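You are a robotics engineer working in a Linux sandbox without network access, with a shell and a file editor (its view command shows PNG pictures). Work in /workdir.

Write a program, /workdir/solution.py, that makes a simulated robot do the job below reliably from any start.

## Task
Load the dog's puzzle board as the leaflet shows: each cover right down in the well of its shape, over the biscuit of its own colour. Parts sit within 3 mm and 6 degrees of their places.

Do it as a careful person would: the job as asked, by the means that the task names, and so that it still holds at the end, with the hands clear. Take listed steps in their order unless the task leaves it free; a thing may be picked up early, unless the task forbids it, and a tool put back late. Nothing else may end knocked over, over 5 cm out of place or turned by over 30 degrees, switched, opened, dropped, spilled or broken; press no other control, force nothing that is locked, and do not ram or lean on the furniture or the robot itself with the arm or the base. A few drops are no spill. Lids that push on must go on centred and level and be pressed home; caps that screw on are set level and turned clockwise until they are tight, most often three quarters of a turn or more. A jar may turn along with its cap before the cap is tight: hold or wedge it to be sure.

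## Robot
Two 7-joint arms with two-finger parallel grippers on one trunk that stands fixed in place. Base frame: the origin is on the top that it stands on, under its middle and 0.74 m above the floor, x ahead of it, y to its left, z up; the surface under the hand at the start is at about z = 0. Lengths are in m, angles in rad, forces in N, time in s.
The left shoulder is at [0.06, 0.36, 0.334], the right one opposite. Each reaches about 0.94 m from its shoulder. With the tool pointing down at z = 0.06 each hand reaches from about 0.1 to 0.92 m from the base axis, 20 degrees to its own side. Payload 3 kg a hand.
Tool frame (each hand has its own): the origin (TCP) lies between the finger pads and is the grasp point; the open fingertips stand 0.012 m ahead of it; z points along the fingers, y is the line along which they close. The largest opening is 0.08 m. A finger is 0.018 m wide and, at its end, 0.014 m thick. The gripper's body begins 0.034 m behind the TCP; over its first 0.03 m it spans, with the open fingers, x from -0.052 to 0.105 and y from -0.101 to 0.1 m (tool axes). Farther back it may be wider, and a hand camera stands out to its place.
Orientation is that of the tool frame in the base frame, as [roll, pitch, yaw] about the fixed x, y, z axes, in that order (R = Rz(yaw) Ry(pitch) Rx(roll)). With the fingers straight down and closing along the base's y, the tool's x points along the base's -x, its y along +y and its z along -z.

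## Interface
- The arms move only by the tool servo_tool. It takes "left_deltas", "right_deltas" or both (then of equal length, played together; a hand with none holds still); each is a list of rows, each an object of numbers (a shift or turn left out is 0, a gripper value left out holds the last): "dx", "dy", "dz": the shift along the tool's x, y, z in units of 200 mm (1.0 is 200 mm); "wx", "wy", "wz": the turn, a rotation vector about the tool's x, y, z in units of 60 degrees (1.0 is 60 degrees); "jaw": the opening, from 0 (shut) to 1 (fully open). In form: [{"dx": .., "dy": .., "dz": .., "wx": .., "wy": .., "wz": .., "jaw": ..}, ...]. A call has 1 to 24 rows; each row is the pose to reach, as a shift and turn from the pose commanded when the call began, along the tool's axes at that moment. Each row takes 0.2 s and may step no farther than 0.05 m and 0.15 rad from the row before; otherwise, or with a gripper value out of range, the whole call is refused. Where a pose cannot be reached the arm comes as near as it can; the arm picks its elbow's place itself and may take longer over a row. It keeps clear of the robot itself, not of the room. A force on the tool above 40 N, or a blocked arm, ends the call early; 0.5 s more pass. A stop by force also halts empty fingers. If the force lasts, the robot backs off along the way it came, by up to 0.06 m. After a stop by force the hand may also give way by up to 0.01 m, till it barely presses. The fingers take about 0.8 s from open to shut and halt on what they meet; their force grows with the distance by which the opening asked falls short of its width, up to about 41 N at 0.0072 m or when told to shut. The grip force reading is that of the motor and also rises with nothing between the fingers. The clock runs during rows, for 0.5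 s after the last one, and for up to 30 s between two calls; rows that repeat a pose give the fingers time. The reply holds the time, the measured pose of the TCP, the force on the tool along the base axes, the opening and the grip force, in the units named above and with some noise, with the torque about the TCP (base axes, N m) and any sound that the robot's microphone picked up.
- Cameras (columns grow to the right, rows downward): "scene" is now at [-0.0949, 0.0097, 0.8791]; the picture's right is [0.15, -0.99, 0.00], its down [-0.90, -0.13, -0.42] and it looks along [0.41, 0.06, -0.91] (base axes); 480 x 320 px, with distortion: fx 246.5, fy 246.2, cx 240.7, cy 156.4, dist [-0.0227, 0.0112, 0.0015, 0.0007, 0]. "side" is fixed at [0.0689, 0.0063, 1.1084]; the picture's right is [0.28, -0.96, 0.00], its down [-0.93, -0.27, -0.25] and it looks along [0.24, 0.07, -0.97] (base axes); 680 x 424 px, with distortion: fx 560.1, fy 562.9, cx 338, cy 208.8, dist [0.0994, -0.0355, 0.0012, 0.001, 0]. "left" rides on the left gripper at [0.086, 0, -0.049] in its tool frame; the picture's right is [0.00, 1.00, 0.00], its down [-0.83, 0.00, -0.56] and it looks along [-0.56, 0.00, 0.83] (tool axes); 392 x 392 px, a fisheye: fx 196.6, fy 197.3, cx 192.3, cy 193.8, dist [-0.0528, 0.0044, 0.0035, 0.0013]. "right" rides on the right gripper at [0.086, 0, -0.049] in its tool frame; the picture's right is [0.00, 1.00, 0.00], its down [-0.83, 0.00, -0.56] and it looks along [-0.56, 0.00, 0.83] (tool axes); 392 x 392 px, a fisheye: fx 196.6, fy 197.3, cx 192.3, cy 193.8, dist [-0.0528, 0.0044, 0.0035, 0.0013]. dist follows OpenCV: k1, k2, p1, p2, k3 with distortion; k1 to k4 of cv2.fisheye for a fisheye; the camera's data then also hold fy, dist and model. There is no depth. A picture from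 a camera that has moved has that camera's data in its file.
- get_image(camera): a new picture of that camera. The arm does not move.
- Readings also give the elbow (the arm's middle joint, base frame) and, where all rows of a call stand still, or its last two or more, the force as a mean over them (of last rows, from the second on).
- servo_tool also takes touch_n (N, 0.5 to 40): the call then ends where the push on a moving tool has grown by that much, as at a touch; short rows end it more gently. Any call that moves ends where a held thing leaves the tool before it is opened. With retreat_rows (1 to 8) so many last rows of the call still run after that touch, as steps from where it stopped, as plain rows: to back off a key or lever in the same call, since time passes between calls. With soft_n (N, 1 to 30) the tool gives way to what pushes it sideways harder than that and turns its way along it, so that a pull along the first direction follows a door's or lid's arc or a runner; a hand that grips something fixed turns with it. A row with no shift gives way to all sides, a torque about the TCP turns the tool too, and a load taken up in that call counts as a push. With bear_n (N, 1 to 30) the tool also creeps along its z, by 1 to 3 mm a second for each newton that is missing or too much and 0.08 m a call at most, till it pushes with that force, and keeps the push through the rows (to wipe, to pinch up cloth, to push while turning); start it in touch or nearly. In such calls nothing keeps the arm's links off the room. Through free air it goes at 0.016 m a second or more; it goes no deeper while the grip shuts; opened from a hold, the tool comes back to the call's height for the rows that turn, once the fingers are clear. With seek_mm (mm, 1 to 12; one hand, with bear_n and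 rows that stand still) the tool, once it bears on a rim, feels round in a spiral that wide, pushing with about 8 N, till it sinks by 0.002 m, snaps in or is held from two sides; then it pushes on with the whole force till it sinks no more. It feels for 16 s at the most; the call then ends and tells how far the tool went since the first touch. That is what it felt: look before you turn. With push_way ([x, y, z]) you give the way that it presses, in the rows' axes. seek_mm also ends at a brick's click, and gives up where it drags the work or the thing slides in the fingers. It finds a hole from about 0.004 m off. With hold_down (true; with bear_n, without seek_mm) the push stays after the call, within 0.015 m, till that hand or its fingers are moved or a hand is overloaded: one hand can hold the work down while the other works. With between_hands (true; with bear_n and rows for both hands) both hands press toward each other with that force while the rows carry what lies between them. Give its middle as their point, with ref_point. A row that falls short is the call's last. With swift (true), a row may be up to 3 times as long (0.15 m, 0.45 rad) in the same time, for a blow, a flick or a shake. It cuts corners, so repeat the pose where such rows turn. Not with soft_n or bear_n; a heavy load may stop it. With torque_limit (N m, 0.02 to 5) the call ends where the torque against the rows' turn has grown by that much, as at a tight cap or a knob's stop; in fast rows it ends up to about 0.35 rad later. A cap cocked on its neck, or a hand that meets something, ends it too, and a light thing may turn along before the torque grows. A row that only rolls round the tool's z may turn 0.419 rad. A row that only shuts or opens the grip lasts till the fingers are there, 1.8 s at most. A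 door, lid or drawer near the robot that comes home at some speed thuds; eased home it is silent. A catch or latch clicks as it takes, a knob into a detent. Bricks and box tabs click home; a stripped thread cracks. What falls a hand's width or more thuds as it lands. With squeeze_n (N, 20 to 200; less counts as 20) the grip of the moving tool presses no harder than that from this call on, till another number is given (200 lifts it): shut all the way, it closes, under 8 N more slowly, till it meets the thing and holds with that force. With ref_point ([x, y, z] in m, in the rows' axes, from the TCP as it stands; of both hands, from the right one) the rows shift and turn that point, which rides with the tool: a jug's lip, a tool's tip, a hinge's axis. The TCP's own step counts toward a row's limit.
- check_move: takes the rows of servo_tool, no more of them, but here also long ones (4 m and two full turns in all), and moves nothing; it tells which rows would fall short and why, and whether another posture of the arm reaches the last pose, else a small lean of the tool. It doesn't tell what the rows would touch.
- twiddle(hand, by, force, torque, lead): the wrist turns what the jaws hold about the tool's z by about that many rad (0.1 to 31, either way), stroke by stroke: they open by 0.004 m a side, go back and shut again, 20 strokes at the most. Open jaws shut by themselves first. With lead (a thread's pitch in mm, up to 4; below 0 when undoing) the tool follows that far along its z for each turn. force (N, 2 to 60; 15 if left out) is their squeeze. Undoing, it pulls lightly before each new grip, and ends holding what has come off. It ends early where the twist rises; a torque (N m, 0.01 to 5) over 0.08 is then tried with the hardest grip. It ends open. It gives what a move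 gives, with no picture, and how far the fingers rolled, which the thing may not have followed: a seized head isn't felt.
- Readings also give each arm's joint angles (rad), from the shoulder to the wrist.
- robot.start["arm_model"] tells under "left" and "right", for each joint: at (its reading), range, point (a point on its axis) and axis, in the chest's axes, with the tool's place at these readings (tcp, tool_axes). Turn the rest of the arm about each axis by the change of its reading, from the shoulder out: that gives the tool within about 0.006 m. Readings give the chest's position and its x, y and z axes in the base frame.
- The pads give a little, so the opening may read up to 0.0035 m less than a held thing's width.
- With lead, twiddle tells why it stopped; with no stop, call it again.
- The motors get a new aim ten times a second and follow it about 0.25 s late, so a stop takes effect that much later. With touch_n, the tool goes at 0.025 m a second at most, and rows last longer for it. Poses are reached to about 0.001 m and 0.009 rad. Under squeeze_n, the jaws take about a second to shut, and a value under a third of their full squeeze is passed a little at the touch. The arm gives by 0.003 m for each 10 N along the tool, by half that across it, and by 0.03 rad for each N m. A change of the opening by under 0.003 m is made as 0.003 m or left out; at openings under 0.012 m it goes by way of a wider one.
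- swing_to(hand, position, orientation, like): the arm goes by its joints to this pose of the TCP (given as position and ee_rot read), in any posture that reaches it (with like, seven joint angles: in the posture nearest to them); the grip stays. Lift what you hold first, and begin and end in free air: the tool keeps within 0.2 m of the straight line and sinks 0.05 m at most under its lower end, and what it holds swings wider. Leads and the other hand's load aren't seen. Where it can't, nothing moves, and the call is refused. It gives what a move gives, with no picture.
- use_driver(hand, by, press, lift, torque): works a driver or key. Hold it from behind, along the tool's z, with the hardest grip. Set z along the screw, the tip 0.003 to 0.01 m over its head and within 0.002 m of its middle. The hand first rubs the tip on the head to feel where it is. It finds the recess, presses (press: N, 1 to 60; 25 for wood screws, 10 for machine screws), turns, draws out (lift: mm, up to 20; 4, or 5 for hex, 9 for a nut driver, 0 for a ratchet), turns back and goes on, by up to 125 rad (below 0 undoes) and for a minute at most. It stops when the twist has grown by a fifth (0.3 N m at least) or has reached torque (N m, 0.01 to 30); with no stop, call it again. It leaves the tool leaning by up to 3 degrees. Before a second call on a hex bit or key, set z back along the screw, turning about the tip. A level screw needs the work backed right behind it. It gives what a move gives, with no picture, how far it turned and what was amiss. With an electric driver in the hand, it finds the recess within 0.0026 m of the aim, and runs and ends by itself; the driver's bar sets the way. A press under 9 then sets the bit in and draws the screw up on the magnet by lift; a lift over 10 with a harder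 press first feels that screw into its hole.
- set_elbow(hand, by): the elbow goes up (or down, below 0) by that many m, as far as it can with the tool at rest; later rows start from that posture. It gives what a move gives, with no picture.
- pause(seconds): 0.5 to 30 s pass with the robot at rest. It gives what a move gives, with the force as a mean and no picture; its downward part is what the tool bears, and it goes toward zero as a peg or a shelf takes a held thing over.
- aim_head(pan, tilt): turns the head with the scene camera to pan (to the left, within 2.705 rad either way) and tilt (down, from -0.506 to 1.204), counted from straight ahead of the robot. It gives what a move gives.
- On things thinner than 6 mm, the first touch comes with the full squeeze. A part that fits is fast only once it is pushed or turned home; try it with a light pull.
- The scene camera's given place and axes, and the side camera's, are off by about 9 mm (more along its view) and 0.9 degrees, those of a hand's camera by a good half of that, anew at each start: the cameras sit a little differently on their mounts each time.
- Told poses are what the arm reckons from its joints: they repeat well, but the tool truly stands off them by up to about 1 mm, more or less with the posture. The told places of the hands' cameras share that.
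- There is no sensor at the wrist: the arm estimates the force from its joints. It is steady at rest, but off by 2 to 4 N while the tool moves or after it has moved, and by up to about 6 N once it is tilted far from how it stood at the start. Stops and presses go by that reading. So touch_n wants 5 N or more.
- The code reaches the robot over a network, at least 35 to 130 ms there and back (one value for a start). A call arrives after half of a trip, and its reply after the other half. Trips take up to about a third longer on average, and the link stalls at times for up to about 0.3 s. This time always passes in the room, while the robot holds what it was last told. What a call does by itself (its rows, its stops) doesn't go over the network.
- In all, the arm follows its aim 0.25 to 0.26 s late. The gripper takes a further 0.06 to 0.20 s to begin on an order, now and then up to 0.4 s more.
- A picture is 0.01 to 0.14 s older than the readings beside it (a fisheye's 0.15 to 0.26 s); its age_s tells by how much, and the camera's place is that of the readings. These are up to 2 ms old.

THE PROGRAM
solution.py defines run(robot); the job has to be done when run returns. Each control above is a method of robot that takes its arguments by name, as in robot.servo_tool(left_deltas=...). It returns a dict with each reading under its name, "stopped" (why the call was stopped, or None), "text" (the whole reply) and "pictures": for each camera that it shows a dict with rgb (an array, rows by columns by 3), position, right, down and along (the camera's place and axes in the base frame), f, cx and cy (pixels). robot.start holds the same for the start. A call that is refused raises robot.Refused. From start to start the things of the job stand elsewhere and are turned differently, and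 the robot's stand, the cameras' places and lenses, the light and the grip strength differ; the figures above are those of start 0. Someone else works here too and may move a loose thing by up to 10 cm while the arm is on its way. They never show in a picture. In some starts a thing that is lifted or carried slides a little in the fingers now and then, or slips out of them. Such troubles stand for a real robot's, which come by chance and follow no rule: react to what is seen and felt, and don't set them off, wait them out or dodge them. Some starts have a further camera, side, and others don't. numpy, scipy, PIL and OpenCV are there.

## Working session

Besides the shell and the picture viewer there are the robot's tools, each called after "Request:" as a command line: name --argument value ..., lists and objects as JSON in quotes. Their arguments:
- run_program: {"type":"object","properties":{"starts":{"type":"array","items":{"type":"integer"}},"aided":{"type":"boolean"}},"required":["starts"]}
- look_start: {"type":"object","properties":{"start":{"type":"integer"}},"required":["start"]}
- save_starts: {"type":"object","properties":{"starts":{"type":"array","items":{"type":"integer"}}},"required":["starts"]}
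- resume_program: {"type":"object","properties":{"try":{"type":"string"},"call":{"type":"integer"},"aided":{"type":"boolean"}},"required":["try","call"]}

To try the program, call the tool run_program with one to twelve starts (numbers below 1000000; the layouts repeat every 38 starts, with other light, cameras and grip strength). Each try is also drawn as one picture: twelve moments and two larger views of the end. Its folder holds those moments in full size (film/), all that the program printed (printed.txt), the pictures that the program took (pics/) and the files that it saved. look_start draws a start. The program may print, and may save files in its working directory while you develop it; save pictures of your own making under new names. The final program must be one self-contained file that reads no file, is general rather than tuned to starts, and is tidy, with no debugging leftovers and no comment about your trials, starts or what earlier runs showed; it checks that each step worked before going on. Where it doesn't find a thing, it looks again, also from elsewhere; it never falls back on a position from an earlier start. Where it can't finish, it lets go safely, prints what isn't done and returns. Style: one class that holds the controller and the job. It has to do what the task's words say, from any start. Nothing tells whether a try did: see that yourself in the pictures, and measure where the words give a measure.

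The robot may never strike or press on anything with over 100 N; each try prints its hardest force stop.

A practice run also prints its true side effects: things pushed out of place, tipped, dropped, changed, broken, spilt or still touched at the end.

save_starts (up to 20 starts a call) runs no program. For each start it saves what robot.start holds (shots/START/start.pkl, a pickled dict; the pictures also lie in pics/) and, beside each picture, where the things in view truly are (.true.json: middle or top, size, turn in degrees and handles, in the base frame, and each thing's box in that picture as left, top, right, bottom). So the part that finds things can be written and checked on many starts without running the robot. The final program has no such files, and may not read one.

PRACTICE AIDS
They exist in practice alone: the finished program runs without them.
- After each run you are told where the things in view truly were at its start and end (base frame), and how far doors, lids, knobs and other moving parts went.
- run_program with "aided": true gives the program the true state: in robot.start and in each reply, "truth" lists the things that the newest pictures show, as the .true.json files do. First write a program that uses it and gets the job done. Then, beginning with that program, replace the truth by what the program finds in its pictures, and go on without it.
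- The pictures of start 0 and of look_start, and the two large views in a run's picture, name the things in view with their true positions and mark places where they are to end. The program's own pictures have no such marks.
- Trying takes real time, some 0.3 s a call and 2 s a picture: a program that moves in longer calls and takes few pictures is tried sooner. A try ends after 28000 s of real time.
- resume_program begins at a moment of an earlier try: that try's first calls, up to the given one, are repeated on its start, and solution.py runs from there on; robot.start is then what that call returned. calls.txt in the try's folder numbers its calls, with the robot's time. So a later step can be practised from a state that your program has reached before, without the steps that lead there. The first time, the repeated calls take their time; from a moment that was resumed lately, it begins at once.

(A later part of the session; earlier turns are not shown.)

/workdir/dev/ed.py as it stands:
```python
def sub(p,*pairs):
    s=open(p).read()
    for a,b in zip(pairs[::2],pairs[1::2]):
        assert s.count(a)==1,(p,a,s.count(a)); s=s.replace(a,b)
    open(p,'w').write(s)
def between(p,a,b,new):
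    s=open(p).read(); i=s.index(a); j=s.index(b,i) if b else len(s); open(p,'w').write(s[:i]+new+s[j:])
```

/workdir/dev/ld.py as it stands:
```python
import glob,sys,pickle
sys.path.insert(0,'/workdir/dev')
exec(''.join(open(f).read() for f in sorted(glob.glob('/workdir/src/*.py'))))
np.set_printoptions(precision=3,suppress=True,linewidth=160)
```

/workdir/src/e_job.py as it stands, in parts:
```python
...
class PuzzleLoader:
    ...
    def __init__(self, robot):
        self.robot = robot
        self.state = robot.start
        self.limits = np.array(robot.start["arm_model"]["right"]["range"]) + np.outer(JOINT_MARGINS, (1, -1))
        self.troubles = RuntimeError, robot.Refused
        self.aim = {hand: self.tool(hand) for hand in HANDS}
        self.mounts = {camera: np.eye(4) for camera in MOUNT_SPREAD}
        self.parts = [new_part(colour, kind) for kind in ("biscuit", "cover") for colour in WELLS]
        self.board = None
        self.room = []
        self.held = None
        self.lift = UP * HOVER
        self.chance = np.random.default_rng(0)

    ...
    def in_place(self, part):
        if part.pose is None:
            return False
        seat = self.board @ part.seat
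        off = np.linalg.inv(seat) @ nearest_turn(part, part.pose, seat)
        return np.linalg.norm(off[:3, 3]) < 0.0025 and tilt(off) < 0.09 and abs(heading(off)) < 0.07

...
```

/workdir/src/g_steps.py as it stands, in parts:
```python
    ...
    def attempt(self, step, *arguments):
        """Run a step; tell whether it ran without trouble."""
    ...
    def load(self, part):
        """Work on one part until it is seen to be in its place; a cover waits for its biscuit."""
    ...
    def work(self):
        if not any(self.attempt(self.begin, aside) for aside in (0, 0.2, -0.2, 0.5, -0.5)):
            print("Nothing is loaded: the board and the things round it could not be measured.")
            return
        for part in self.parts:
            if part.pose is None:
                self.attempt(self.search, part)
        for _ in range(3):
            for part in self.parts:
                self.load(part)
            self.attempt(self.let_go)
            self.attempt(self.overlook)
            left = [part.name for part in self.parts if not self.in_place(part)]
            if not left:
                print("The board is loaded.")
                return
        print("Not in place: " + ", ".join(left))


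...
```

Request:
run_program --starts '[120,121]' --aided true

```text
start 120: the program ran to its end; ended at 1055 s after 793 calls; force stops 0; side effects: none; picture: runs/028_start120/film.png
truly, at the start (base frame, m): puzzle board middle [0.385, -0.05, 0.013], turned -90.0 degrees; bone biscuit middle [0.258, -0.271, 0.008], turned -92.0 degrees; round cover middle [0.489, 0.169, 0.028], turned -44.0 degrees; bone biscuit middle [0.245, 0.144, 0.008], turned 10.0 degrees; square cover middle [0.414, -0.296, 0.028], turned -155.0 degrees; bone biscuit middle [0.31, -0.365, 0.008], turned -98.0 degrees; six-sided cover middle [0.36, 0.211, 0.028], turned -126.0 degrees; bone biscuit middle [0.155, -0.104, 0.008], turned 112.0 degrees; three-sided cover middle [0.409, -0.461, 0.028], turned -16.0 degrees; bone biscuit middle [0.254, 0.259, 0.008], turned 105.0 degrees; five-sided cover middle [0.346, 0.448, 0.028], turned 132.0 degrees; leaflet middle [0.655, -0.029, 0.133], turned -89.0 degrees; dog leads carton middle [0.62, -0.49, 0.045], turned -88.0 degrees; dog toys carton middle [0.615, 0.4, 0.045], turned -93.0 degrees
truly, at the end (base frame, m): puzzle board middle [0.385, -0.05, 0.013], turned -90.0 degrees; bone biscuit middle [0.435, 0.053, 0.016], turned 90.0 degrees; round cover middle [0.489, 0.169, 0.028], turned -44.0 degrees; bone biscuit middle [0.436, -0.05, 0.016], turned 90.0 degrees; square cover middle [0.414, -0.296, 0.028], turned -155.0 degrees; bone biscuit middle [0.435, -0.151, 0.016], turned -90.0 degrees; six-sided cover middle [0.36, 0.211, 0.028], turned -126.0 degrees; bone biscuit middle [0.322, 0.01, 0.016], turned -91.0 degrees; three-sided cover middle [0.409, -0.461, 0.028], turned -16.0 degrees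; bone biscuit middle [0.333, -0.109, 0.016], turned -91.0 degrees; five-sided cover middle [0.346, 0.448, 0.028], turned 132.0 degrees
Trouble: staged drop
Trouble: staged drop
Trouble: staged drop
Trouble: the left hand met something above the yellow biscuit
Trouble: the right hand met something above the yellow biscuit
Trouble: the left hand met something above the yellow biscuit
Trouble: staged drop
Not in place: black cover, red cover, green cover, white cover, yellow cover
cpu 79 calls 793 pics 123

start 121: the program ran to its end; ended at 343 s after 266 calls; force stops 0; side effects: none; picture: runs/028_start121/film.png
truly, at the start (base frame, m): puzzle board middle [0.405, 0.052, 0.013], turned -84.0 degrees; bone biscuit middle [0.358, -0.236, 0.008], turned 36.0 degrees; round cover middle [0.366, 0.275, 0.028], turned -86.0 degrees; bone biscuit middle [0.178, 0.194, 0.008], turned 131.0 degrees; square cover middle [0.449, -0.186, 0.028], turned -102.0 degrees; bone biscuit middle [0.234, -0.179, 0.008], turned 165.0 degrees; six-sided cover middle [0.426, 0.378, 0.028], turned -76.0 degrees; bone biscuit middle [0.337, -0.16, 0.008], turned 100.0 degrees; three-sided cover middle [0.441, -0.339, 0.028], turned 49.0 degrees; bone biscuit middle [0.3, 0.421, 0.008], turned 66.0 degrees; five-sided cover middle [0.442, 0.501, 0.028], turned 127.0 degrees; leaflet middle [0.665, 0.032, 0.133], turned -91.0 degrees; dog toys carton middle [0.615, 0.5, 0.045], turned -93.0 degrees; dog leads carton middle [0.62, -0.39, 0.045], turned -88.0 degrees
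truly, at the end (base frame, m): puzzle board middle [0.405, 0.052, 0.013], turned -84.0 degrees; bone biscuit middle [0.338, 0.102, 0.016], turned 42.0 degrees; round cover middle [0.366, 0.275, 0.028], turned -86.0 degrees; bone biscuit middle [0.366, -0.018, 0.02], turned 68.0 degrees; square cover middle [0.449, -0.186, 0.028], turned -102.0 degrees; bone biscuit middle [0.466, -0.043, 0.016], turned 97.0 degrees; six-sided cover middle [0.426, 0.378, 0.028], turned -76.0 degrees; bone biscuit middle [0.337, -0.16, 0.008], turned 100.0 degrees; three-sided cover middle [0.441, -0.339, 0.028], turned 49.0 degrees; bone biscuit middle [0.3, 0.421, 0.008], turned 66.0 degrees; five-sided cover middle [0.442, 0.501, 0.028], turned 127.0 degrees
Trouble: no grip reaches the green biscuit
Trouble: no grip reaches the white biscuit
Trouble: no grip reaches the yellow biscuit
Trouble: no grip reaches the red biscuit
Trouble: no grip reaches the green biscuit
Trouble: no grip reaches the white biscuit
Trouble: no grip reaches the yellow biscuit
Not in place: red biscuit, green biscuit, white biscuit, yellow biscuit, black cover, red cover, green cover, white cover, yellow cover
cpu 30 calls 266 pics 46
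```

```bash
cd /workdir; for s in 120 121; do grep -E "DROP|STUDY|Trouble: [^s]|^\[|down: left ([4-9]|[1-9][0-9])|TRUTH|SEEK|STOP|NOT" runs/028_start$s/dev.txt | sed -e 's/biscuit//' -e 's/final=//' | cut -c1-120; echo; done
```

```text
[28] t=36 black  left True cost 1.9 lean 0 w18 sh0
   DROP black  black [0.102 0.051 0.032]
   [66] p13 STUDY black  was 0 est tilt 0 true 0 [ 0.437 -0.152  0.016] err [ 0.4 -0.2  0.1] best 0.81
[66] t=87 black  right False cost 3.4 lean 0 w19 sh6
[84] t=115 black  right True cost 0.6 lean 0 w18 sh0
   DROP black  black [0.1   0.053 0.032]
   [118] p22 STUDY black  was 90 est tilt 90 true 90 [ 0.431 -0.152  0.017] err [ 0.  -0.8  1.3] best 0.78
[118] t=156 black  right False cost 3.1 lean 2 w16 sh10
   [126] down: left 8.9 [-1.2, -1.4, 2.3] opening 0.0184
Trouble: the right hand met something above the black 
   [141] p27 STUDY black  was 90 est tilt 89 true 90 [ 0.431 -0.152  0.017] err [-0.3 -0.6  1.5] best 0.76
[141] t=190 black  left False cost 4.2 lean -3 w16 sh10
[161] t=217 black  left False cost 7.5 lean 80 w35 sh12
[180] t=251 black  left False cost 4.7 lean 70 w35 sh11
   [200] down: left 4.7 [2.9, 0.2, 1.7] opening 0.0343
[204] t=279 black  left True cost 0.9 lean 0 w18 sh0
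[228] t=306 red  right True cost 1.1 lean 0 w18 sh0
   DROP red  yellow [-0.057 -0.065  0.032]
   [260] p41 STUDY red  was 0 est tilt 0 true 0 [0.324 0.01  0.016] err [ 0.9 -0.   0.1] best 0.75
[260] t=352 red  left False cost 2.6 lean 0 w19 sh6
[277] t=373 red  left True cost 1.0 lean 0 w18 sh0
   DROP red  white [ 0.057 -0.052  0.032]
   [306] p48 STUDY red  was 0 est tilt 12 true 14 [ 0.327 -0.112  0.02 ] err [ 0.9 -1.3  1.6] best 0.74
[306] t=409 red  left False cost 5.4 lean 12 w18 sh4
   [324] down: left 4.7 [1.9, 1.5, 1.7] opening 0.0162
[328] t=438 red  left True cost 0.9 lean 0 w18 sh0
[349] t=460 green  left True cost 1.9 lean 0 w18 sh0
   DROP green  white [ 0.06  -0.051  0.032]
   [377] p58 STUDY green  was 0 est tilt 0 true 0 [ 0.334 -0.109  0.016] err [ 0.1 -1.   0.1] best 0.78
[377] t=498 green  left False cost 2.5 lean 0 w18 sh3
[396] t=524 green  left True cost 1.0 lean 0 w18 sh0
   DROP green  green [-0.102  0.047  0.032]
   [426] p65 STUDY green  was 0 est tilt 0 true 0 [0.433 0.052 0.016] err [ 1.5 -0.4  0.1] best 0.73
[426] t=559 green  left False cost 3.5 lean 0 w18 sh1
[446] t=585 green  left True cost 0.9 lean 0 w18 sh0
[469] t=608 white  right True cost 2.2 lean 0 w18 sh0
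   DROP white  white [ 0.062 -0.055  0.032]
   [505] p75 STUDY white  was 0 est tilt 0 true 0 [ 0.331 -0.11   0.016] err [ 1.1 -1.2  0.1] best 0.78
[505] t=655 white  left False cost 3.3 lean 0 w18 sh3
[524] t=683 white  left True cost 0.8 lean 0 w18 sh0
   DROP white  yellow [-0.059 -0.062  0.032]
   [553] p82 STUDY white  was 0 est tilt 0 true 0 [0.325 0.01  0.016] err [ 1.6 -0.3  0.1] best 0.84
[553] t=726 white  left False cost 4.0 lean 0 w18 sh6
[570] t=748 white  left True cost 0.9 lean 0 w18 sh0
[590] t=769 yellow  left True cost 1.7 lean 0 w18 sh0
   DROP yellow  yellow [-0.055 -0.066  0.032]
   [620] p92 STUDY yellow  was 0 est tilt 0 true 0 [0.323 0.007 0.016] err [1.  0.1 0.1] best 0.77
[620] t=811 yellow  left False cost 5.3 lean 0 w18 sh6
   [628] down: left 8.6 [1.1, 1.9, 1.6] opening 0.0216
Trouble: the left hand met something above the yellow 
   [644] p97 STUDY yellow  was 0 est tilt 0 true 0 [0.323 0.007 0.016] err [1.6 0.2 0.1] best 0.76
[644] t=849 yellow  right False cost 5.3 lean 0 w18 sh6
   [655] down: left 8.4 [0.6, 0.1, 1.1] opening 0.0213
Trouble: the right hand met something above the yellow 
   [671] p102 STUDY yellow  was 0 est tilt 0 true 0 [0.323 0.007 0.016] err [1.  0.2 0.1] best 0.76
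[671] t=890 yellow  left False cost 5.5 lean 0 w19 sh6
   [679] down: left 6.4 [0.0, 2.0, 3.3] opening 0.0232
Trouble: the left hand met something above the yellow 
   [695] p107 STUDY yellow  was 0 est tilt 0 true 0 [0.323 0.007 0.016] err [1.1 0.2 0.1] best 0.8
[695] t=926 yellow  right False cost 5.9 lean 0 w19 sh6
[716] t=954 yellow  right True cost 1.0 lean 0 w18 sh0
   DROP yellow  yellow [-0.06  -0.063  0.032]
   [745] p114 STUDY yellow  was 0 est tilt 0 true 0 [0.323 0.009 0.016] err [1.  0.4 0.1] best 0.78
[745] t=998 yellow  left False cost 2.7 lean 0 w19 sh6
[762] t=1019 yellow  right True cost 0.9 lean 0 w18 sh0

[28] t=36 black  left True cost 1.1 lean 0 w18 sh0
   [35] TRUTH moved black  71 mm from [ 0.234 -0.179  0.   ] to [ 0.242 -0.108  0.   ] turn -4 tilt 0
[35] t=49 black  left True cost 1.1 lean 0 w18 sh0
   DROP black  yellow [-0.06  -0.064  0.032]
   [64] p12 STUDY black  was 0 est tilt 0 true 0 [0.335 0.104 0.016] err [-0.7  0.4  0.1] best 0.64
[64] t=87 black  right False cost 3.8 lean 0 w18 sh6
[83] t=112 black  right True cost 0.9 lean 0 w18 sh0
   DROP black  green [-0.101  0.046  0.032]
   [112] p19 STUDY black  was 0 est tilt 0 true 0 [0.441 0.162 0.016] err [-0.9  0.4  0.1] best 0.71
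[112] t=148 black  left False cost 4.7 lean 0 w18 sh1
[129] t=170 black  left True cost 1.1 lean 0 w18 sh0
[152] t=194 red  right False cost 3.1 lean -15 w18 sh0
[171] t=218 red  right True cost 0.9 lean 0 w18 sh0
   DROP red  white [ 0.066 -0.045  0.032]
   [201] p31 STUDY red  was 0 est tilt 15 true 15 [ 0.366 -0.018  0.02 ] err [-0.6  0.1  0.9] best 0.74
Trouble: no grip reaches the red 
[201] t=252 green  left True cost 1.5 lean 0 w18 sh0
   DROP green  yellow [-0.057 -0.06   0.032]
   [236] p36 STUDY green  was 0 est tilt 0 true 0 [0.338 0.102 0.016] err [ 0.3 -0.3  0.1] best 0.74
Trouble: no grip reaches the green 
   [246] p39 STUDY white  was 0 est tilt 0 true 0 [0.3   0.421 0.008] err [ 0.2 -0.7  0.1] best 0.91
Trouble: no grip reaches the white 
   [258] p42 STUDY yellow  was 0 est tilt 0 true 0 [ 0.337 -0.16   0.008] err [-1.4  0.3  0.1] best 0.82
Trouble: no grip reaches the yellow 
Trouble: no grip reaches the red 
Trouble: no grip reaches the green 
Trouble: no grip reaches the white 
Trouble: no grip reaches the yellow 
Trouble: no grip reaches the red 
Trouble: no grip reaches the green 
Trouble: no grip reaches the white 
Trouble: no grip reaches the yellow 
```

```bash
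cd /workdir && python - <<'P'
exec(open('dev/ed.py').read())
sub('src/e_job.py',"self.troubles = RuntimeError, robot.Refused","self.troubles = RuntimeError, ValueError, cv2.error, robot.Refused")
sub('src/g_steps.py',"                self.load(part)\n","                self.attempt(self.load, part)\n")
P
cat src/*.py > /tmp/final.py; awk 'length>120 {print FNR": "$0}' /tmp/final.py; python dev/lint.py /tmp/final.py; python -m pyflakes /tmp/final.py 2>&1 | head; grep -n -B3 -A2 "^# -----" /tmp/final.py | head -80 | cut -c1-80; grep -n -B2 "^    # -----" /tmp/final.py | cut -c1-80
```

```text
unused def __init__
unused arg free_spots self
unused arg spins self
unused arg lose self
blank 20 def turn(axis, angle):
blank 596 def profiles(view, points, ways, reach):
blank 636     def errors(tried):
blank 715     def unpack(changes):
blank 911     def ranked(poses):
1762 lines
python3.13: No module named pyflakes
15-DOWN = np.diag([-1.0, 1.0, -1.0])
16-
17-
18:# ---------------------------------------------------------------- geometry
19-
20-def turn(axis, angle):
--
71-    return vectors / (np.linalg.norm(vectors, axis=-1, keepdims=True) + 1e-12
72-
73-
74:# ---------------------------------------------------------------- the arms
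75-
76-# The right arm is described; the left one is its mirror image.
--
231-    return stops
232-
233-
234:# ---------------------------------------------------------------- the thing
235-
236-BOARD_HALF, BOARD_TOP = (0.16, 0.11), 0.026
--
475-    return sorted(found, key=lambda grip: grip.cost)
476-
477-
478:# ---------------------------------------------------------------- cameras
479-
480-# How far each camera is likely to sit off its told pose: shift and turn.
--
591-        box(carton, (*-corner, 0), (*corner, CARTON_TOP + 0.006)) for carton
592-
593-
594:# ---------------------------------------------------------------- fitting e
595-
596-def profiles(view, points, ways, reach):
--
644-                           share=hits / max(sum(one.sought for one in marks)
645-
646-
647:# ---------------------------------------------------------------- seeing th
648-
649-RIMS = [polygon(sides, inner, BOARD_TOP, x, y) for x, y, sides, inner, _ in 
--
726-    return unpack(changes)
727-
728-
729:# ---------------------------------------------------------------- seeing th
730-
731-# For each colour, how it is told from wood: weights of red over green, gree
--
933-    return np.count_nonzero(said > 0) > 0.35 * len(said)
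934-
935-
936:# ---------------------------------------------------------------- the job
937-
938-JOINT_MARGINS = 0.05, 0.03, 0.05, 0.03, 0.08, 0.03, 0.08
962-        self.chance = np.random.default_rng(0)
963-
964:    # ------------------------------------------------------------ readings 
--
1014-            raise RuntimeError(f"the {held.part.name} slipped out of the fi
1015-
1016:    # ------------------------------------------------------------ planning
--
1232-        return found
1233-
1234:    # ------------------------------------------------------------ planned 
--
1270-        return False
1271-
1272:    # ------------------------------------------------------------ looking
--
1569-            self.notice(fit.view)
1570-
1571:    # ------------------------------------------------------------ taking a
--
1685-                self.rise(hand)
1686-
1687:    # ------------------------------------------------------------ the whol
```

```bash
cd /workdir && cat src/*.py > solution.py && cp solution.py dev/final_029.py && md5sum solution.py && ls runs/028_start120 && tail -3 runs/028_start120/printed.txt
```

```text
2ef50bd9fcda38bea0542e6d275bb29d  solution.py
calls.txt
dev.txt
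film
film.png
log.pkl
pics
printed.txt
solution.py
Trouble: staged drop
Not in place: black cover, red cover, green cover, white cover, yellow cover
cpu 79 calls 793 pics 123
```

Request:
run_program --starts '[124,125,126,127,128,129,130,131]'

```text
start 124: the program ran to its end; ended at 1630 s after 1309 calls; force stops 0; side effects: none; picture: runs/029_start124/film.png
truly, at the start (base frame, m): puzzle board middle [0.244, -0.149, 0.013], turned -177.0 degrees; bone biscuit middle [0.304, -0.362, 0.008], turned -84.0 degrees; round cover middle [0.399, 0.098, 0.028], turned -159.0 degrees; bone biscuit middle [0.124, 0.099, 0.008], turned -74.0 degrees; square cover middle [0.387, -0.391, 0.028], turned -10.0 degrees; bone biscuit middle [0.214, -0.603, 0.008], turned 100.0 degrees; six-sided cover middle [0.291, 0.166, 0.028], turned 142.0 degrees; bone biscuit middle [0.198, -0.333, 0.008], turned -120.0 degrees; three-sided cover middle [0.306, -0.511, 0.028], turned -120.0 degrees; bone biscuit middle [0.211, 0.197, 0.008], turned 25.0 degrees; five-sided cover middle [0.374, 0.326, 0.028], turned -63.0 degrees; leaflet middle [0.56, -0.15, 0.133], turned -93.0 degrees; dog toys carton middle [0.565, 0.3, 0.045], turned -93.0 degrees; dog leads carton middle [0.57, -0.59, 0.045], turned -88.0 degrees
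truly, at the end (base frame, m): puzzle board middle [0.244, -0.149, 0.013], turned -177.0 degrees; bone biscuit middle [0.349, -0.193, 0.016], turned 4.0 degrees; round cover middle [0.349, -0.194, 0.044], turned 138.0 degrees; bone biscuit middle [0.246, -0.2, 0.016], turned 4.0 degrees; square cover middle [0.246, -0.198, 0.044], turned -87.0 degrees; bone biscuit middle [0.211, 0.0, 0.008], turned -61.0 degrees; six-sided cover middle [0.291, 0.166, 0.028], turned 142.0 degrees; three-sided cover middle [0.311, -0.076, 0.044], turned -57.0 degrees; bone biscuit middle [0.182, -0.1, 0.016], turned 4.0 degrees; five-sided cover middle [0.185, -0.102, 0.044], turned -105.0 degrees
Trouble: the black biscuit slipped out of the fingers
Trouble: the black biscuit slipped out of the fingers
Trouble: the black biscuit slipped out of the fingers
Not in place: black biscuit, black cover

start 125: the program ran to its end; ended at 362 s after 299 calls; force stops 0; side effects: none; picture: runs/029_start125/film.png
truly, at the start (base frame, m): puzzle board middle [0.381, -0.095, 0.013], turned -175.0 degrees; bone biscuit middle [0.417, -0.364, 0.008], turned -45.0 degrees; round cover middle [0.445, 0.075, 0.028], turned -179.0 degrees; bone biscuit middle [0.261, 0.108, 0.008], turned -149.0 degrees; square cover middle [0.5, -0.28, 0.028], turned -80.0 degrees; bone biscuit middle [0.289, -0.318, 0.008], turned 92.0 degrees; six-sided cover middle [0.433, 0.186, 0.028], turned 16.0 degrees; bone biscuit middle [0.338, -0.29, 0.008], turned 101.0 degrees; three-sided cover middle [0.467, -0.467, 0.028], turned -97.0 degrees; bone biscuit middle [0.378, 0.065, 0.008], turned -105.0 degrees; five-sided cover middle [0.294, 0.288, 0.028], turned -111.0 degrees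; dog toys carton middle [0.665, 0.35, 0.045], turned -93.0 degrees; leaflet middle [0.674, -0.059, 0.133], turned -88.0 degrees; dog leads carton middle [0.67, -0.54, 0.045], turned -88.0 degrees
truly, at the end (base frame, m): puzzle board middle [0.381, -0.094, 0.013], turned -175.0 degrees; bone biscuit middle [0.486, -0.136, 0.016], turned 4.0 degrees; round cover middle [0.486, -0.136, 0.044], turned 127.0 degrees; bone biscuit middle [0.384, -0.144, 0.016], turned -175.0 degrees; square cover middle [0.385, -0.144, 0.044], turned -175.0 degrees; bone biscuit middle [0.282, -0.153, 0.016], turned -177.0 degrees; six-sided cover middle [0.283, -0.153, 0.044], turned -115.0 degrees; bone biscuit middle [0.434, -0.028, 0.016], turned -176.0 degrees; three-sided cover middle [0.446, -0.02, 0.044], turned -56.0 degrees; bone biscuit middle [0.316, -0.046, 0.016], turned -175.0 degrees; five-sided cover middle [0.315, -0.044, 0.044], turned 41.0 degrees
Trouble: the white biscuit slipped out of the fingers
The board is loaded.

start 126: the program ran to its end; ended at 429 s after 333 calls; force stops 0; side effects: none; picture: runs/029_start126/film.png
truly, at the start (base frame, m): puzzle board middle [0.385, 0.0, 0.013], turned -90.0 degrees; bone biscuit middle [0.155, -0.231, 0.008], turned -125.0 degrees; round cover middle [0.508, 0.217, 0.028], turned -39.0 degrees; bone biscuit middle [0.256, 0.221, 0.008], turned -128.0 degrees; square cover middle [0.49, -0.222, 0.028], turned 5.0 degrees; bone biscuit middle [0.247, -0.36, 0.008], turned 124.0 degrees; six-sided cover middle [0.403, 0.232, 0.028], turned -81.0 degrees; bone biscuit middle [0.375, -0.209, 0.008], turned 132.0 degrees; three-sided cover middle [0.41, -0.433, 0.028], turned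 -120.0 degrees; bone biscuit middle [0.342, 0.321, 0.008], turned 170.0 degrees; five-sided cover middle [0.374, 0.443, 0.028], turned 92.0 degrees; leaflet middle [0.669, 0.0, 0.133], turned -90.0 degrees; dog leads carton middle [0.62, -0.44, 0.045], turned -88.0 degrees; dog toys carton middle [0.615, 0.45, 0.045], turned -93.0 degrees
truly, at the end (base frame, m): puzzle board middle [0.385, 0.0, 0.013], turned -90.0 degrees; bone biscuit middle [0.435, 0.103, 0.016], turned -90.0 degrees; round cover middle [0.435, 0.103, 0.044], turned -129.0 degrees; bone biscuit middle [0.435, -0.001, 0.016], turned -90.0 degrees; square cover middle [0.436, 0.0, 0.044], turned -90.0 degrees; bone biscuit middle [0.435, -0.101, 0.016], turned 91.0 degrees; six-sided cover middle [0.435, -0.102, 0.044], turned -150.0 degrees; bone biscuit middle [0.324, 0.06, 0.016], turned 90.0 degrees; three-sided cover middle [0.336, 0.061, 0.044], turned -90.0 degrees; bone biscuit middle [0.333, -0.061, 0.016], turned 90.0 degrees; five-sided cover middle [0.334, -0.058, 0.044], turned -18.0 degrees
The board is loaded.

start 127: the program ran to its end; ended at 395 s after 306 calls; force stops 0; side effects: none; picture: runs/029_start127/film.png
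truly, at the start (base frame, m): puzzle board middle [0.428, -0.015, 0.013], turned -84.0 degrees; bone biscuit middle [0.378, -0.232, 0.008], turned 108.0 degrees; round cover middle [0.416, 0.245, 0.028], turned 3.0 degrees; bone biscuit middle [0.229, 0.182, 0.008], turned 132.0 degrees; square cover middle [0.443, -0.267, 0.028], turned -113.0 degrees; bone biscuit middle [0.273, -0.281, 0.008], turned -84.0 degrees; six-sided cover middle [0.43, 0.353, 0.028], turned -76.0 degrees; bone biscuit middle [0.214, -0.096, 0.008], turned 137.0 degrees; three-sided cover middle [0.375, -0.379, 0.028], turned 117.0 degrees; bone biscuit middle [0.321, 0.32, 0.008], turned 86.0 degrees; five-sided cover middle [0.304, 0.429, 0.028], turned -37.0 degrees; dog toys carton middle [0.615, 0.45, 0.045], turned -93.0 degrees; leaflet middle [0.669, 0.0, 0.133], turned -90.0 degrees; dog leads carton middle [0.62, -0.44, 0.045], turned -88.0 degrees
truly, at the end (base frame, m): puzzle board middle [0.427, -0.015, 0.013], turned -84.0 degrees; bone biscuit middle [0.465, 0.091, 0.016], turned 96.0 degrees; round cover middle [0.465, 0.092, 0.044], turned -84.0 degrees; bone biscuit middle [0.477, -0.01, 0.016], turned 96.0 degrees; square cover middle [0.477, -0.009, 0.044], turned -174.0 degrees; bone biscuit middle [0.487, -0.111, 0.016], turned 97.0 degrees; six-sided cover middle [0.487, -0.112, 0.044], turned -144.0 degrees; bone biscuit middle [0.359, 0.038, 0.016], turned -84.0 degrees; three-sided cover middle [0.354, 0.026, 0.044], turned 156.0 degrees; bone biscuit middle [0.381, -0.082, 0.016], turned 96.0 degrees; five-sided cover middle [0.378, -0.079, 0.044], turned 60.0 degrees
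The board is loaded.

start 128: the program ran to its end; ended at 444 s after 362 calls; force stops 0; side effects: none; picture: runs/029_start128/film.png
truly, at the start (base frame, m): puzzle board middle [0.369, 0.016, 0.013], turned 3.0 degrees; bone biscuit middle [0.245, -0.258, 0.008], turned 46.0 degrees; round cover middle [0.445, 0.217, 0.028], turned 171.0 degrees; bone biscuit middle [0.306, 0.297, 0.008], turned 93.0 degrees; square cover middle [0.386, -0.194, 0.028], turned 154.0 degrees; bone biscuit middle [0.295, -0.324, 0.008], turned -14.0 degrees; six-sided cover middle [0.47, 0.371, 0.028], turned 87.0 degrees; bone biscuit middle [0.259, -0.166, 0.008], turned -57.0 degrees; three-sided cover middle [0.487, -0.276, 0.028], turned 96.0 degrees; bone biscuit middle [0.24, 0.363, 0.008], turned -92.0 degrees; five-sided cover middle [0.473, 0.472, 0.028], turned -94.0 degrees; leaflet middle [0.688, 0.069, 0.133], turned -95.0 degrees; dog leads carton middle [0.67, -0.39, 0.045], turned -88.0 degrees; dog toys carton middle [0.665, 0.5, 0.045], turned -93.0 degrees
truly, at the end (base frame, m): puzzle board middle [0.369, 0.016, 0.013], turned 3.0 degrees; bone biscuit middle [0.264, 0.06, 0.016], turned 3.0 degrees; round cover middle [0.264, 0.06, 0.044], turned 175.0 degrees; bone biscuit middle [0.367, 0.066, 0.016], turned 2.0 degrees; square cover middle [0.367, 0.065, 0.044], turned -177.0 degrees; bone biscuit middle [0.467, 0.071, 0.016], turned 3.0 degrees; six-sided cover middle [0.468, 0.072, 0.044], turned 63.0 degrees; bone biscuit middle [0.311, -0.05, 0.016], turned 3.0 degrees; three-sided cover middle [0.303, -0.056, 0.044], turned 123.0 degrees; bone biscuit middle [0.433, -0.033, 0.016], turned -177.0 degrees; five-sided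 cover middle [0.435, -0.035, 0.044], turned -141.0 degrees
Trouble: the white biscuit slipped out of the fingers
Trouble: the white cover slipped out of the fingers
The board is loaded.

start 129: the program ran to its end; ended at 422 s after 354 calls; force stops 0; side effects: none; picture: runs/029_start129/film.png
truly, at the start (base frame, m): puzzle board middle [0.335, 0.0, 0.013], turned -90.0 degrees; bone biscuit middle [0.086, -0.159, 0.008], turned -107.0 degrees; round cover middle [0.447, 0.223, 0.028], turned 179.0 degrees; bone biscuit middle [0.175, 0.129, 0.008], turned -158.0 degrees; square cover middle [0.343, -0.221, 0.028], turned 142.0 degrees; bone biscuit middle [0.211, -0.22, 0.008], turned 43.0 degrees; six-sided cover middle [0.374, 0.305, 0.028], turned 139.0 degrees; bone biscuit middle [0.133, -0.177, 0.008], turned 124.0 degrees; three-sided cover middle [0.311, -0.329, 0.028], turned -26.0 degrees; bone biscuit middle [0.235, 0.281, 0.008], turned 106.0 degrees; five-sided cover middle [0.392, 0.405, 0.028], turned 77.0 degrees; leaflet middle [0.604, -0.006, 0.133], turned -94.0 degrees; dog toys carton middle [0.565, 0.45, 0.045], turned -93.0 degrees; dog leads carton middle [0.57, -0.44, 0.045], turned -88.0 degrees
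truly, at the end (base frame, m): puzzle board middle [0.334, 0.0, 0.013], turned -90.0 degrees; bone biscuit middle [0.383, 0.103, 0.016], turned -91.0 degrees; round cover middle [0.384, 0.103, 0.044], turned 98.0 degrees; bone biscuit middle [0.383, 0.0, 0.016], turned -90.0 degrees; square cover middle [0.384, 0.0, 0.044], turned -179.0 degrees; bone biscuit middle [0.384, -0.101, 0.016], turned 90.0 degrees; six-sided cover middle [0.385, -0.102, 0.044], turned 90.0 degrees; bone biscuit middle [0.271, 0.061, 0.016], turned 90.0 degrees; three-sided cover middle [0.266, 0.049, 0.044], turned 150.0 degrees; bone biscuit middle [0.281, -0.06, 0.016], turned 90.0 degrees; five-sided cover middle [0.283, -0.058, 0.044], turned -18.0 degrees
The board is loaded.

start 130: the program ran to its end; ended at 466 s after 394 calls; force stops 0; side effects: none; picture: runs/029_start130/film.png
truly, at the start (base frame, m): puzzle board middle [0.316, -0.031, 0.013], turned 11.0 degrees; bone biscuit middle [0.099, -0.143, 0.008], turned -100.0 degrees; round cover middle [0.394, 0.17, 0.028], turned 2.0 degrees; bone biscuit middle [0.206, 0.158, 0.008], turned 70.0 degrees; square cover middle [0.375, -0.222, 0.028], turned -77.0 degrees; bone biscuit middle [0.195, -0.312, 0.008], turned -147.0 degrees; six-sided cover middle [0.454, 0.297, 0.028], turned 87.0 degrees; bone biscuit middle [0.223, -0.214, 0.008], turned -47.0 degrees; three-sided cover middle [0.424, -0.328, 0.028], turned -120.0 degrees; bone biscuit middle [0.24, 0.236, 0.008], turned 28.0 degrees; five-sided cover middle [0.26, 0.346, 0.028], turned -45.0 degrees; leaflet middle [0.635, -0.034, 0.133], turned -84.0 degrees; dog toys carton middle [0.615, 0.45, 0.045], turned -93.0 degrees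; dog leads carton middle [0.62, -0.44, 0.045], turned -88.0 degrees
truly, at the end (base frame, m): puzzle board middle [0.316, -0.032, 0.013], turned 11.0 degrees; bone biscuit middle [0.206, -0.002, 0.016], turned -169.0 degrees; round cover middle [0.206, -0.002, 0.044], turned -52.0 degrees; bone biscuit middle [0.306, 0.017, 0.016], turned 11.0 degrees; square cover middle [0.307, 0.017, 0.044], turned -79.0 degrees; bone biscuit middle [0.406, 0.037, 0.016], turned -169.0 degrees; six-sided cover middle [0.406, 0.037, 0.044], turned 71.0 degrees; bone biscuit middle [0.269, -0.104, 0.016], turned 11.0 degrees; three-sided cover middle [0.282, -0.108, 0.044], turned -109.0 degrees; bone biscuit middle [0.386, -0.07, 0.016], turned 12.0 degrees; five-sided cover middle [0.387, -0.07, 0.044], turned -61.0 degrees
Trouble: the black cover slipped out of the fingers
Trouble: the white cover slipped out of the fingers
The board is loaded.

start 131: the program ran to its end; ended at 364 s after 305 calls; force stops 0; side effects: none; picture: runs/029_start131/film.png
truly, at the start (base frame, m): puzzle board middle [0.373, 0.006, 0.013], turned 3.0 degrees; bone biscuit middle [0.247, -0.233, 0.008], turned -16.0 degrees; round cover middle [0.507, 0.223, 0.028], turned -168.0 degrees; bone biscuit middle [0.393, 0.235, 0.008], turned -41.0 degrees; square cover middle [0.428, -0.209, 0.028], turned -145.0 degrees; bone biscuit middle [0.283, -0.315, 0.008], turned 59.0 degrees; six-sided cover middle [0.495, 0.341, 0.028], turned -49.0 degrees; bone biscuit middle [0.329, -0.171, 0.008], turned 17.0 degrees; three-sided cover middle [0.447, -0.424, 0.028], turned -173.0 degrees; bone biscuit middle [0.216, 0.295, 0.008], turned -136.0 degrees; five-sided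 cover middle [0.358, 0.396, 0.028], turned 63.0 degrees; dog toys carton middle [0.665, 0.45, 0.045], turned -93.0 degrees; leaflet middle [0.706, -0.026, 0.133], turned -86.0 degrees; dog leads carton middle [0.67, -0.44, 0.045], turned -88.0 degrees
truly, at the end (base frame, m): puzzle board middle [0.373, 0.006, 0.013], turned 3.0 degrees; bone biscuit middle [0.269, 0.05, 0.016], turned 3.0 degrees; round cover middle [0.269, 0.051, 0.044], turned -159.0 degrees; bone biscuit middle [0.371, 0.056, 0.016], turned -178.0 degrees; square cover middle [0.371, 0.055, 0.044], turned -177.0 degrees; bone biscuit middle [0.472, 0.06, 0.016], turned 3.0 degrees; six-sided cover middle [0.474, 0.06, 0.044], turned -58.0 degrees; bone biscuit middle [0.315, -0.059, 0.016], turned 3.0 degrees; three-sided cover middle [0.328, -0.064, 0.044], turned -117.0 degrees; bone biscuit middle [0.436, -0.043, 0.016], turned -178.0 degrees; five-sided cover middle [0.437, -0.04, 0.044], turned 3.0 degrees
The board is loaded.
```

```bash
cd /workdir; d=runs/029_start124; cat $d/printed.txt; ls $d/pics | grep png | tr '\n' ' ' | sed 's/.png//g' | cut -c1-2600; echo; grep -c . $d/calls.txt
```

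```text
Trouble: the black biscuit slipped out of the fingers
Trouble: the black biscuit slipped out of the fingers
Trouble: the black biscuit slipped out of the fingers
Not in place: black biscuit, black cover
000_left 000_right 000_scene 000_side 007_scene 012_left 016_left 019_left 027_right 030_right 035_right 040_right 049_left 053_left 056_left 064_right 069_right 089_right 098_left 1007_left 1012_left 1024_left 1028_left 1040_left 1044_scene 1049_left 1061_left 1065_left 1077_left 1081_left 1093_left 1097_left 1110_left 1114_left 1126_left 112_left 1130_left 1142_left 1146_left 1159_left 1163_left 1175_left 1179_left 117_left 1191_left 1195_left 1207_left 1211_left 1224_left 1228_left 1240_left 1244_left 1256_left 1260_left 1272_left 1276_left 1289_left 1293_left 1305_left 1309_left 131_left 1321_left 1325_left 1337_left 1341_left 1354_left 1358_left 135_left 1370_left 1374_scene 149_left 153_left 166_left 171_left 184_left 188_left 202_left 206_left 219_left 224_left 237_left 241_left 252_scene 254_scene 258_right 266_left 280_left 284_left 297_left 301_left 314_left 318_left 331_left 336_left 348_left 353_left 365_left 369_left 384_scene 386_scene 389_right 395_left 408_left 415_right 458_right 465_left 477_left 484_left 491_left 502_left 508_left 515_right 531_right 538_left 550_left 556_left 563_right 571_left 588_left 594_right 605_right 611_right 620_left 632_left 638_left 642_left 655_left 661_left 667_left 683_left 689_left 696_right 713_right 719_right 723_scene 728_left 741_left 745_left 756_left 760_left 772_left 776_left 787_left 791_left 804_left 808_left 821_left 825_left 836_left 841_left 852_left 856_left 867_left 871_left 882_left 887_left 898_left 902_left 913_left 917_left 928_left 932_left 944_left 948_left 959_scene 961_scene 965_right 969_right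 987_right 994_left 

1309
```

View /workdir/runs/029_start124/film.png

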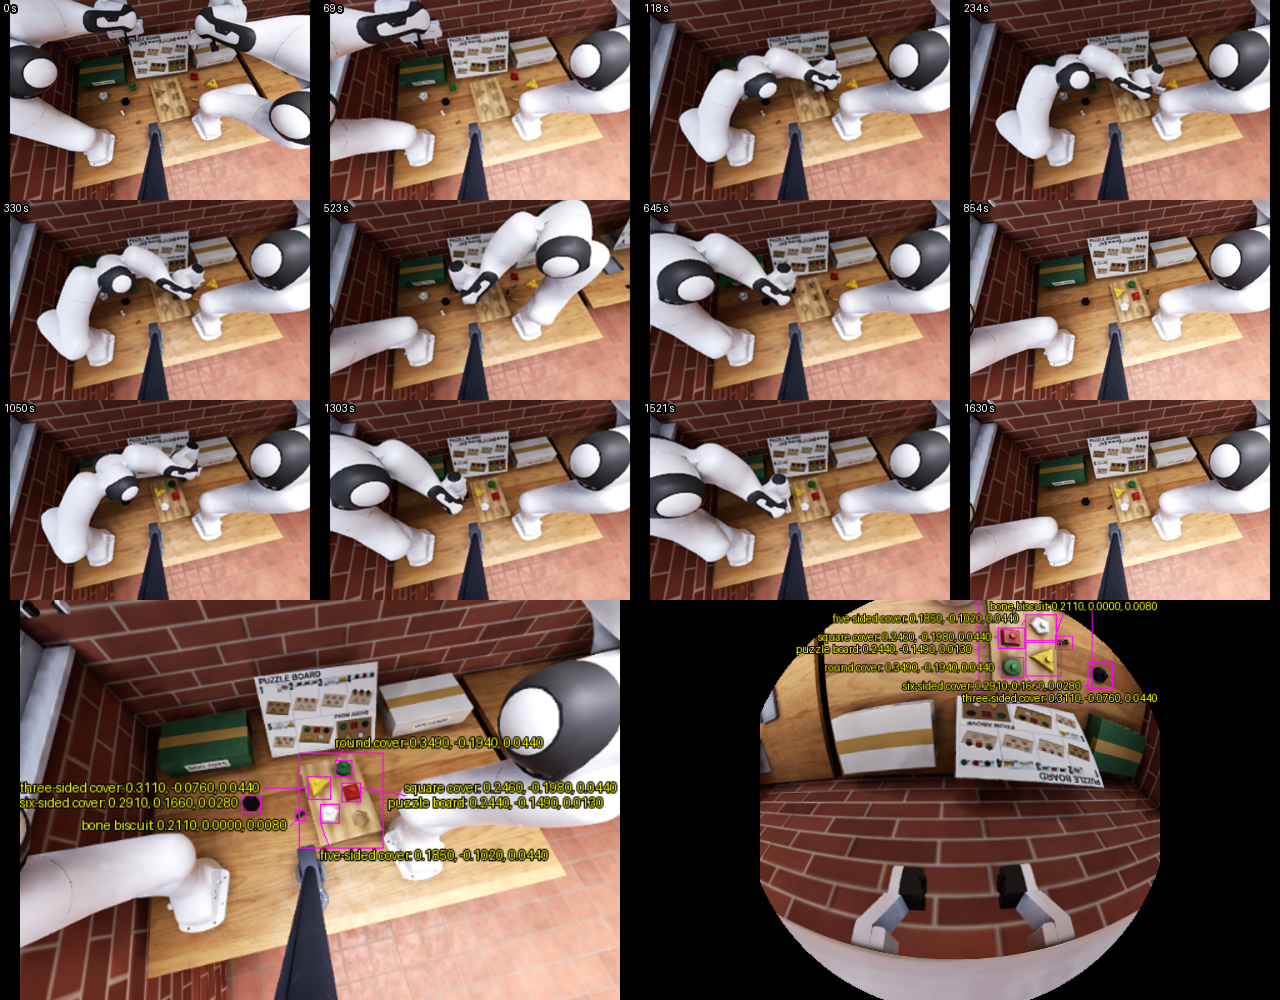

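```bash
cd /workdir && cat dev/y2.py; OMP_NUM_THREADS=1 timeout 550 python dev/y2.py 10 2>&1 | tail -30 | cut -c1-200
```

```text
exec(open('/workdir/dev/ld.py').read())
import time
from truth import layout
def world(s):
    d=pickle.load(open(f'/workdir/shots/{s}/start.pkl','rb')); T=layout(s)
    j=PuzzleLoader(SimpleNamespace(start=d,Refused=KeyError)); P=lambda t:flat(t[0],t[1],t[3],t[2])
    T.setdefault('leads',T.get('toys',0)+np.array([.005,-.89,0,.087])); T.setdefault('toys',T['leads']-np.array([.005,-.89,0,.087]))
    j.board=P(T['board']); j.room=[P(T['leaflet'])@flat(0,-.0885,0),P(T['toys']),P(T['leads'])]
    for p in j.parts:
        k=tuple(p.name.split()); p.pose=P(T[k]) if k in T else None
    j.cur={h:PARKED for h in HANDS}; j.op={h:.08 for h in HANDS}
    j.angles=lambda h:j.cur[h]; j.opening=lambda h:j.op[h]; j.tool=lambda h:arm_shape(h,j.cur[h])[0]; j.swings=0; j.low=[]
    def swing(h,q):
        j.low.append(hand_gaps(arm_shape(h,np.linspace(j.cur[h],q,12))[0],hand_balls(j.op[h]),j.obstacles(j.held and j.held.part))[:,:-6].min()); j.cur[h]=q; j.swings+=1
    j.swing=swing
    return j
RRT=[0]; _w=winding_route
def winding_route(*a): RRT[0]+=1; return _w(*a)
def simulate(j):
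    out=[]
    for p in j.parts:
      for n in range(6):
        if p.pose is None or j.in_place(p): break
        pl=j.next_plan(p)
        if not pl: out.append('noplan '+p.name); break
        h=pl.hand; g=pl.grip
        try:
            j.op[h]=g.width+JAW_PLAY; j.travel(h,pl.start.angles); j.op[h]=g.width
            j.held=SimpleNamespace(hand=h,part=pl.part,pose=np.linalg.inv(g.pose)); j.travel(h,pl.end.angles); j.held=None
        except RuntimeError as e: out.append(f'{pl.part.name} c{pl.cost:.1f} held={bool(j.held)} {e}'); j.held=None; pl.part.failures.append((h,pl.source@g.pose)); continue
        pl.part.pose=pl.target
    return out
if __name__=='__main__':
    for s in map(int,sys.argv[1:]):
        j=world(s); RRT[0]=0; t0=time.time(); o=simulate(j); print(s,f'{time.time()-t0:.0f}s swings {j.swings} rrt {RRT[0]} low {1000*min(j.low):.0f}',*o,flush=True)
10 6s swings 106 rrt 2 low 16
```

```bash
cd /workdir && python - <<'P'
exec(open('dev/ed.py').read())
sub('dev/y2.py',"        pl.part.pose=pl.target\n","        pl.part.pose=pl.target; j.steps+=1\n        if pl.final: j.worst=max(j.worst,(round(float(pl.end.cost),1),p.name))\n      if p.pose is not None and not j.in_place(p): out.append('NOT PLACED '+p.name)\n","    out=[]\n","    out=[]; j.steps=0; j.worst=(0,'')\n","swings {j.swings}","steps {j.steps} worst {j.worst} swings {j.swings}")
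P
(OMP_NUM_THREADS=1 python dev/y2.py $(seq 0 18) > /tmp/a.txt 2>&1 &  OMP_NUM_THREADS=1 python dev/y2.py $(seq 19 37) > /tmp/b.txt 2>&1; wait); cat /tmp/a.txt /tmp/b.txt | cut -c1-150
```

```text
0 4s steps 12 worst (0.5, 'yellow cover') swings 147 rrt 0 low 17
1 2s steps 11 worst (0.3, 'yellow biscuit') swings 94 rrt 0 low 12
2 5s steps 13 worst (0.4, 'white biscuit') swings 114 rrt 0 low 15
3 3s steps 12 worst (0.3, 'black cover') swings 92 rrt 0 low 21
4 4s steps 13 worst (0.5, 'black biscuit') swings 100 rrt 0 low 14
5 4s steps 12 worst (0.3, 'white cover') swings 109 rrt 0 low 14
6 2s steps 10 worst (0.4, 'white biscuit') swings 100 rrt 0 low 17
7 4s steps 12 worst (0.2, 'yellow cover') swings 139 rrt 0 low 16
8 13s steps 15 worst (0.8, 'green biscuit') swings 149 rrt 15 low 12
9 3s steps 12 worst (0.2, 'yellow cover') swings 102 rrt 0 low 17
10 6s steps 12 worst (0.7, 'white cover') swings 106 rrt 2 low 16
11 2s steps 11 worst (0.5, 'white cover') swings 105 rrt 0 low 18
12 3s steps 12 worst (0.3, 'yellow biscuit') swings 107 rrt 0 low 29
13 2s steps 10 worst (0.2, 'yellow cover') swings 96 rrt 0 low 13
14 3s steps 12 worst (0.6, 'green biscuit') swings 100 rrt 0 low 23
15 5s steps 13 worst (0.4, 'yellow cover') swings 110 rrt 0 low 14
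16 4s steps 12 worst (0.4, 'white biscuit') swings 96 rrt 0 low 12
17 2s steps 11 worst (0.5, 'green cover') swings 89 rrt 0 low 20
18 2s steps 11 worst (0.3, 'yellow cover') swings 103 rrt 0 low 15
19 4s steps 13 worst (0.4, 'yellow biscuit') swings 103 rrt 0 low 18
20 4s steps 13 worst (0.4, 'yellow biscuit') swings 105 rrt 0 low 17
21 2s steps 11 worst (0.2, 'yellow cover') swings 95 rrt 0 low 20
22 2s steps 11 worst (0.4, 'white biscuit') swings 136 rrt 0 low 24
23 3s steps 12 worst (0.4, 'yellow cover') swings 103 rrt 0 low 23
24 8s steps 14 worst (0.9, 'black cover') swings 137 rrt 0 low 17
25 4s steps 12 worst (0.6, 'black cover') swings 117 rrt 0 low 19
26 3s steps 12 worst (0.2, 'yellow cover') swings 128 rrt 0 low 13
27 3s steps 12 worst (0.3, 'yellow biscuit') swings 108 rrt 0 low 18
28 4s steps 12 worst (0.9, 'white biscuit') swings 146 rrt 0 low 13
29 3s steps 13 worst (0.3, 'yellow cover') swings 131 rrt 0 low 22
30 4s steps 12 worst (0.6, 'yellow cover') swings 103 rrt 0 low 14
31 6s steps 14 worst (0.3, 'white cover') swings 128 rrt 0 low 13
32 3s steps 12 worst (0.2, 'yellow cover') swings 106 rrt 0 low 14
33 3s steps 11 worst (0.4, 'yellow biscuit') swings 100 rrt 0 low 15
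34 6s steps 15 worst (0.5, 'white cover') swings 157 rrt 1 low 13
35 4s steps 12 worst (0.3, 'yellow biscuit') swings 148 rrt 0 low 20
36 2s steps 11 worst (0.4, 'white biscuit') swings 103 rrt 0 low 13
37 1s steps 10 worst (0.2, 'yellow cover') swings 91 rrt 0 low 15
```

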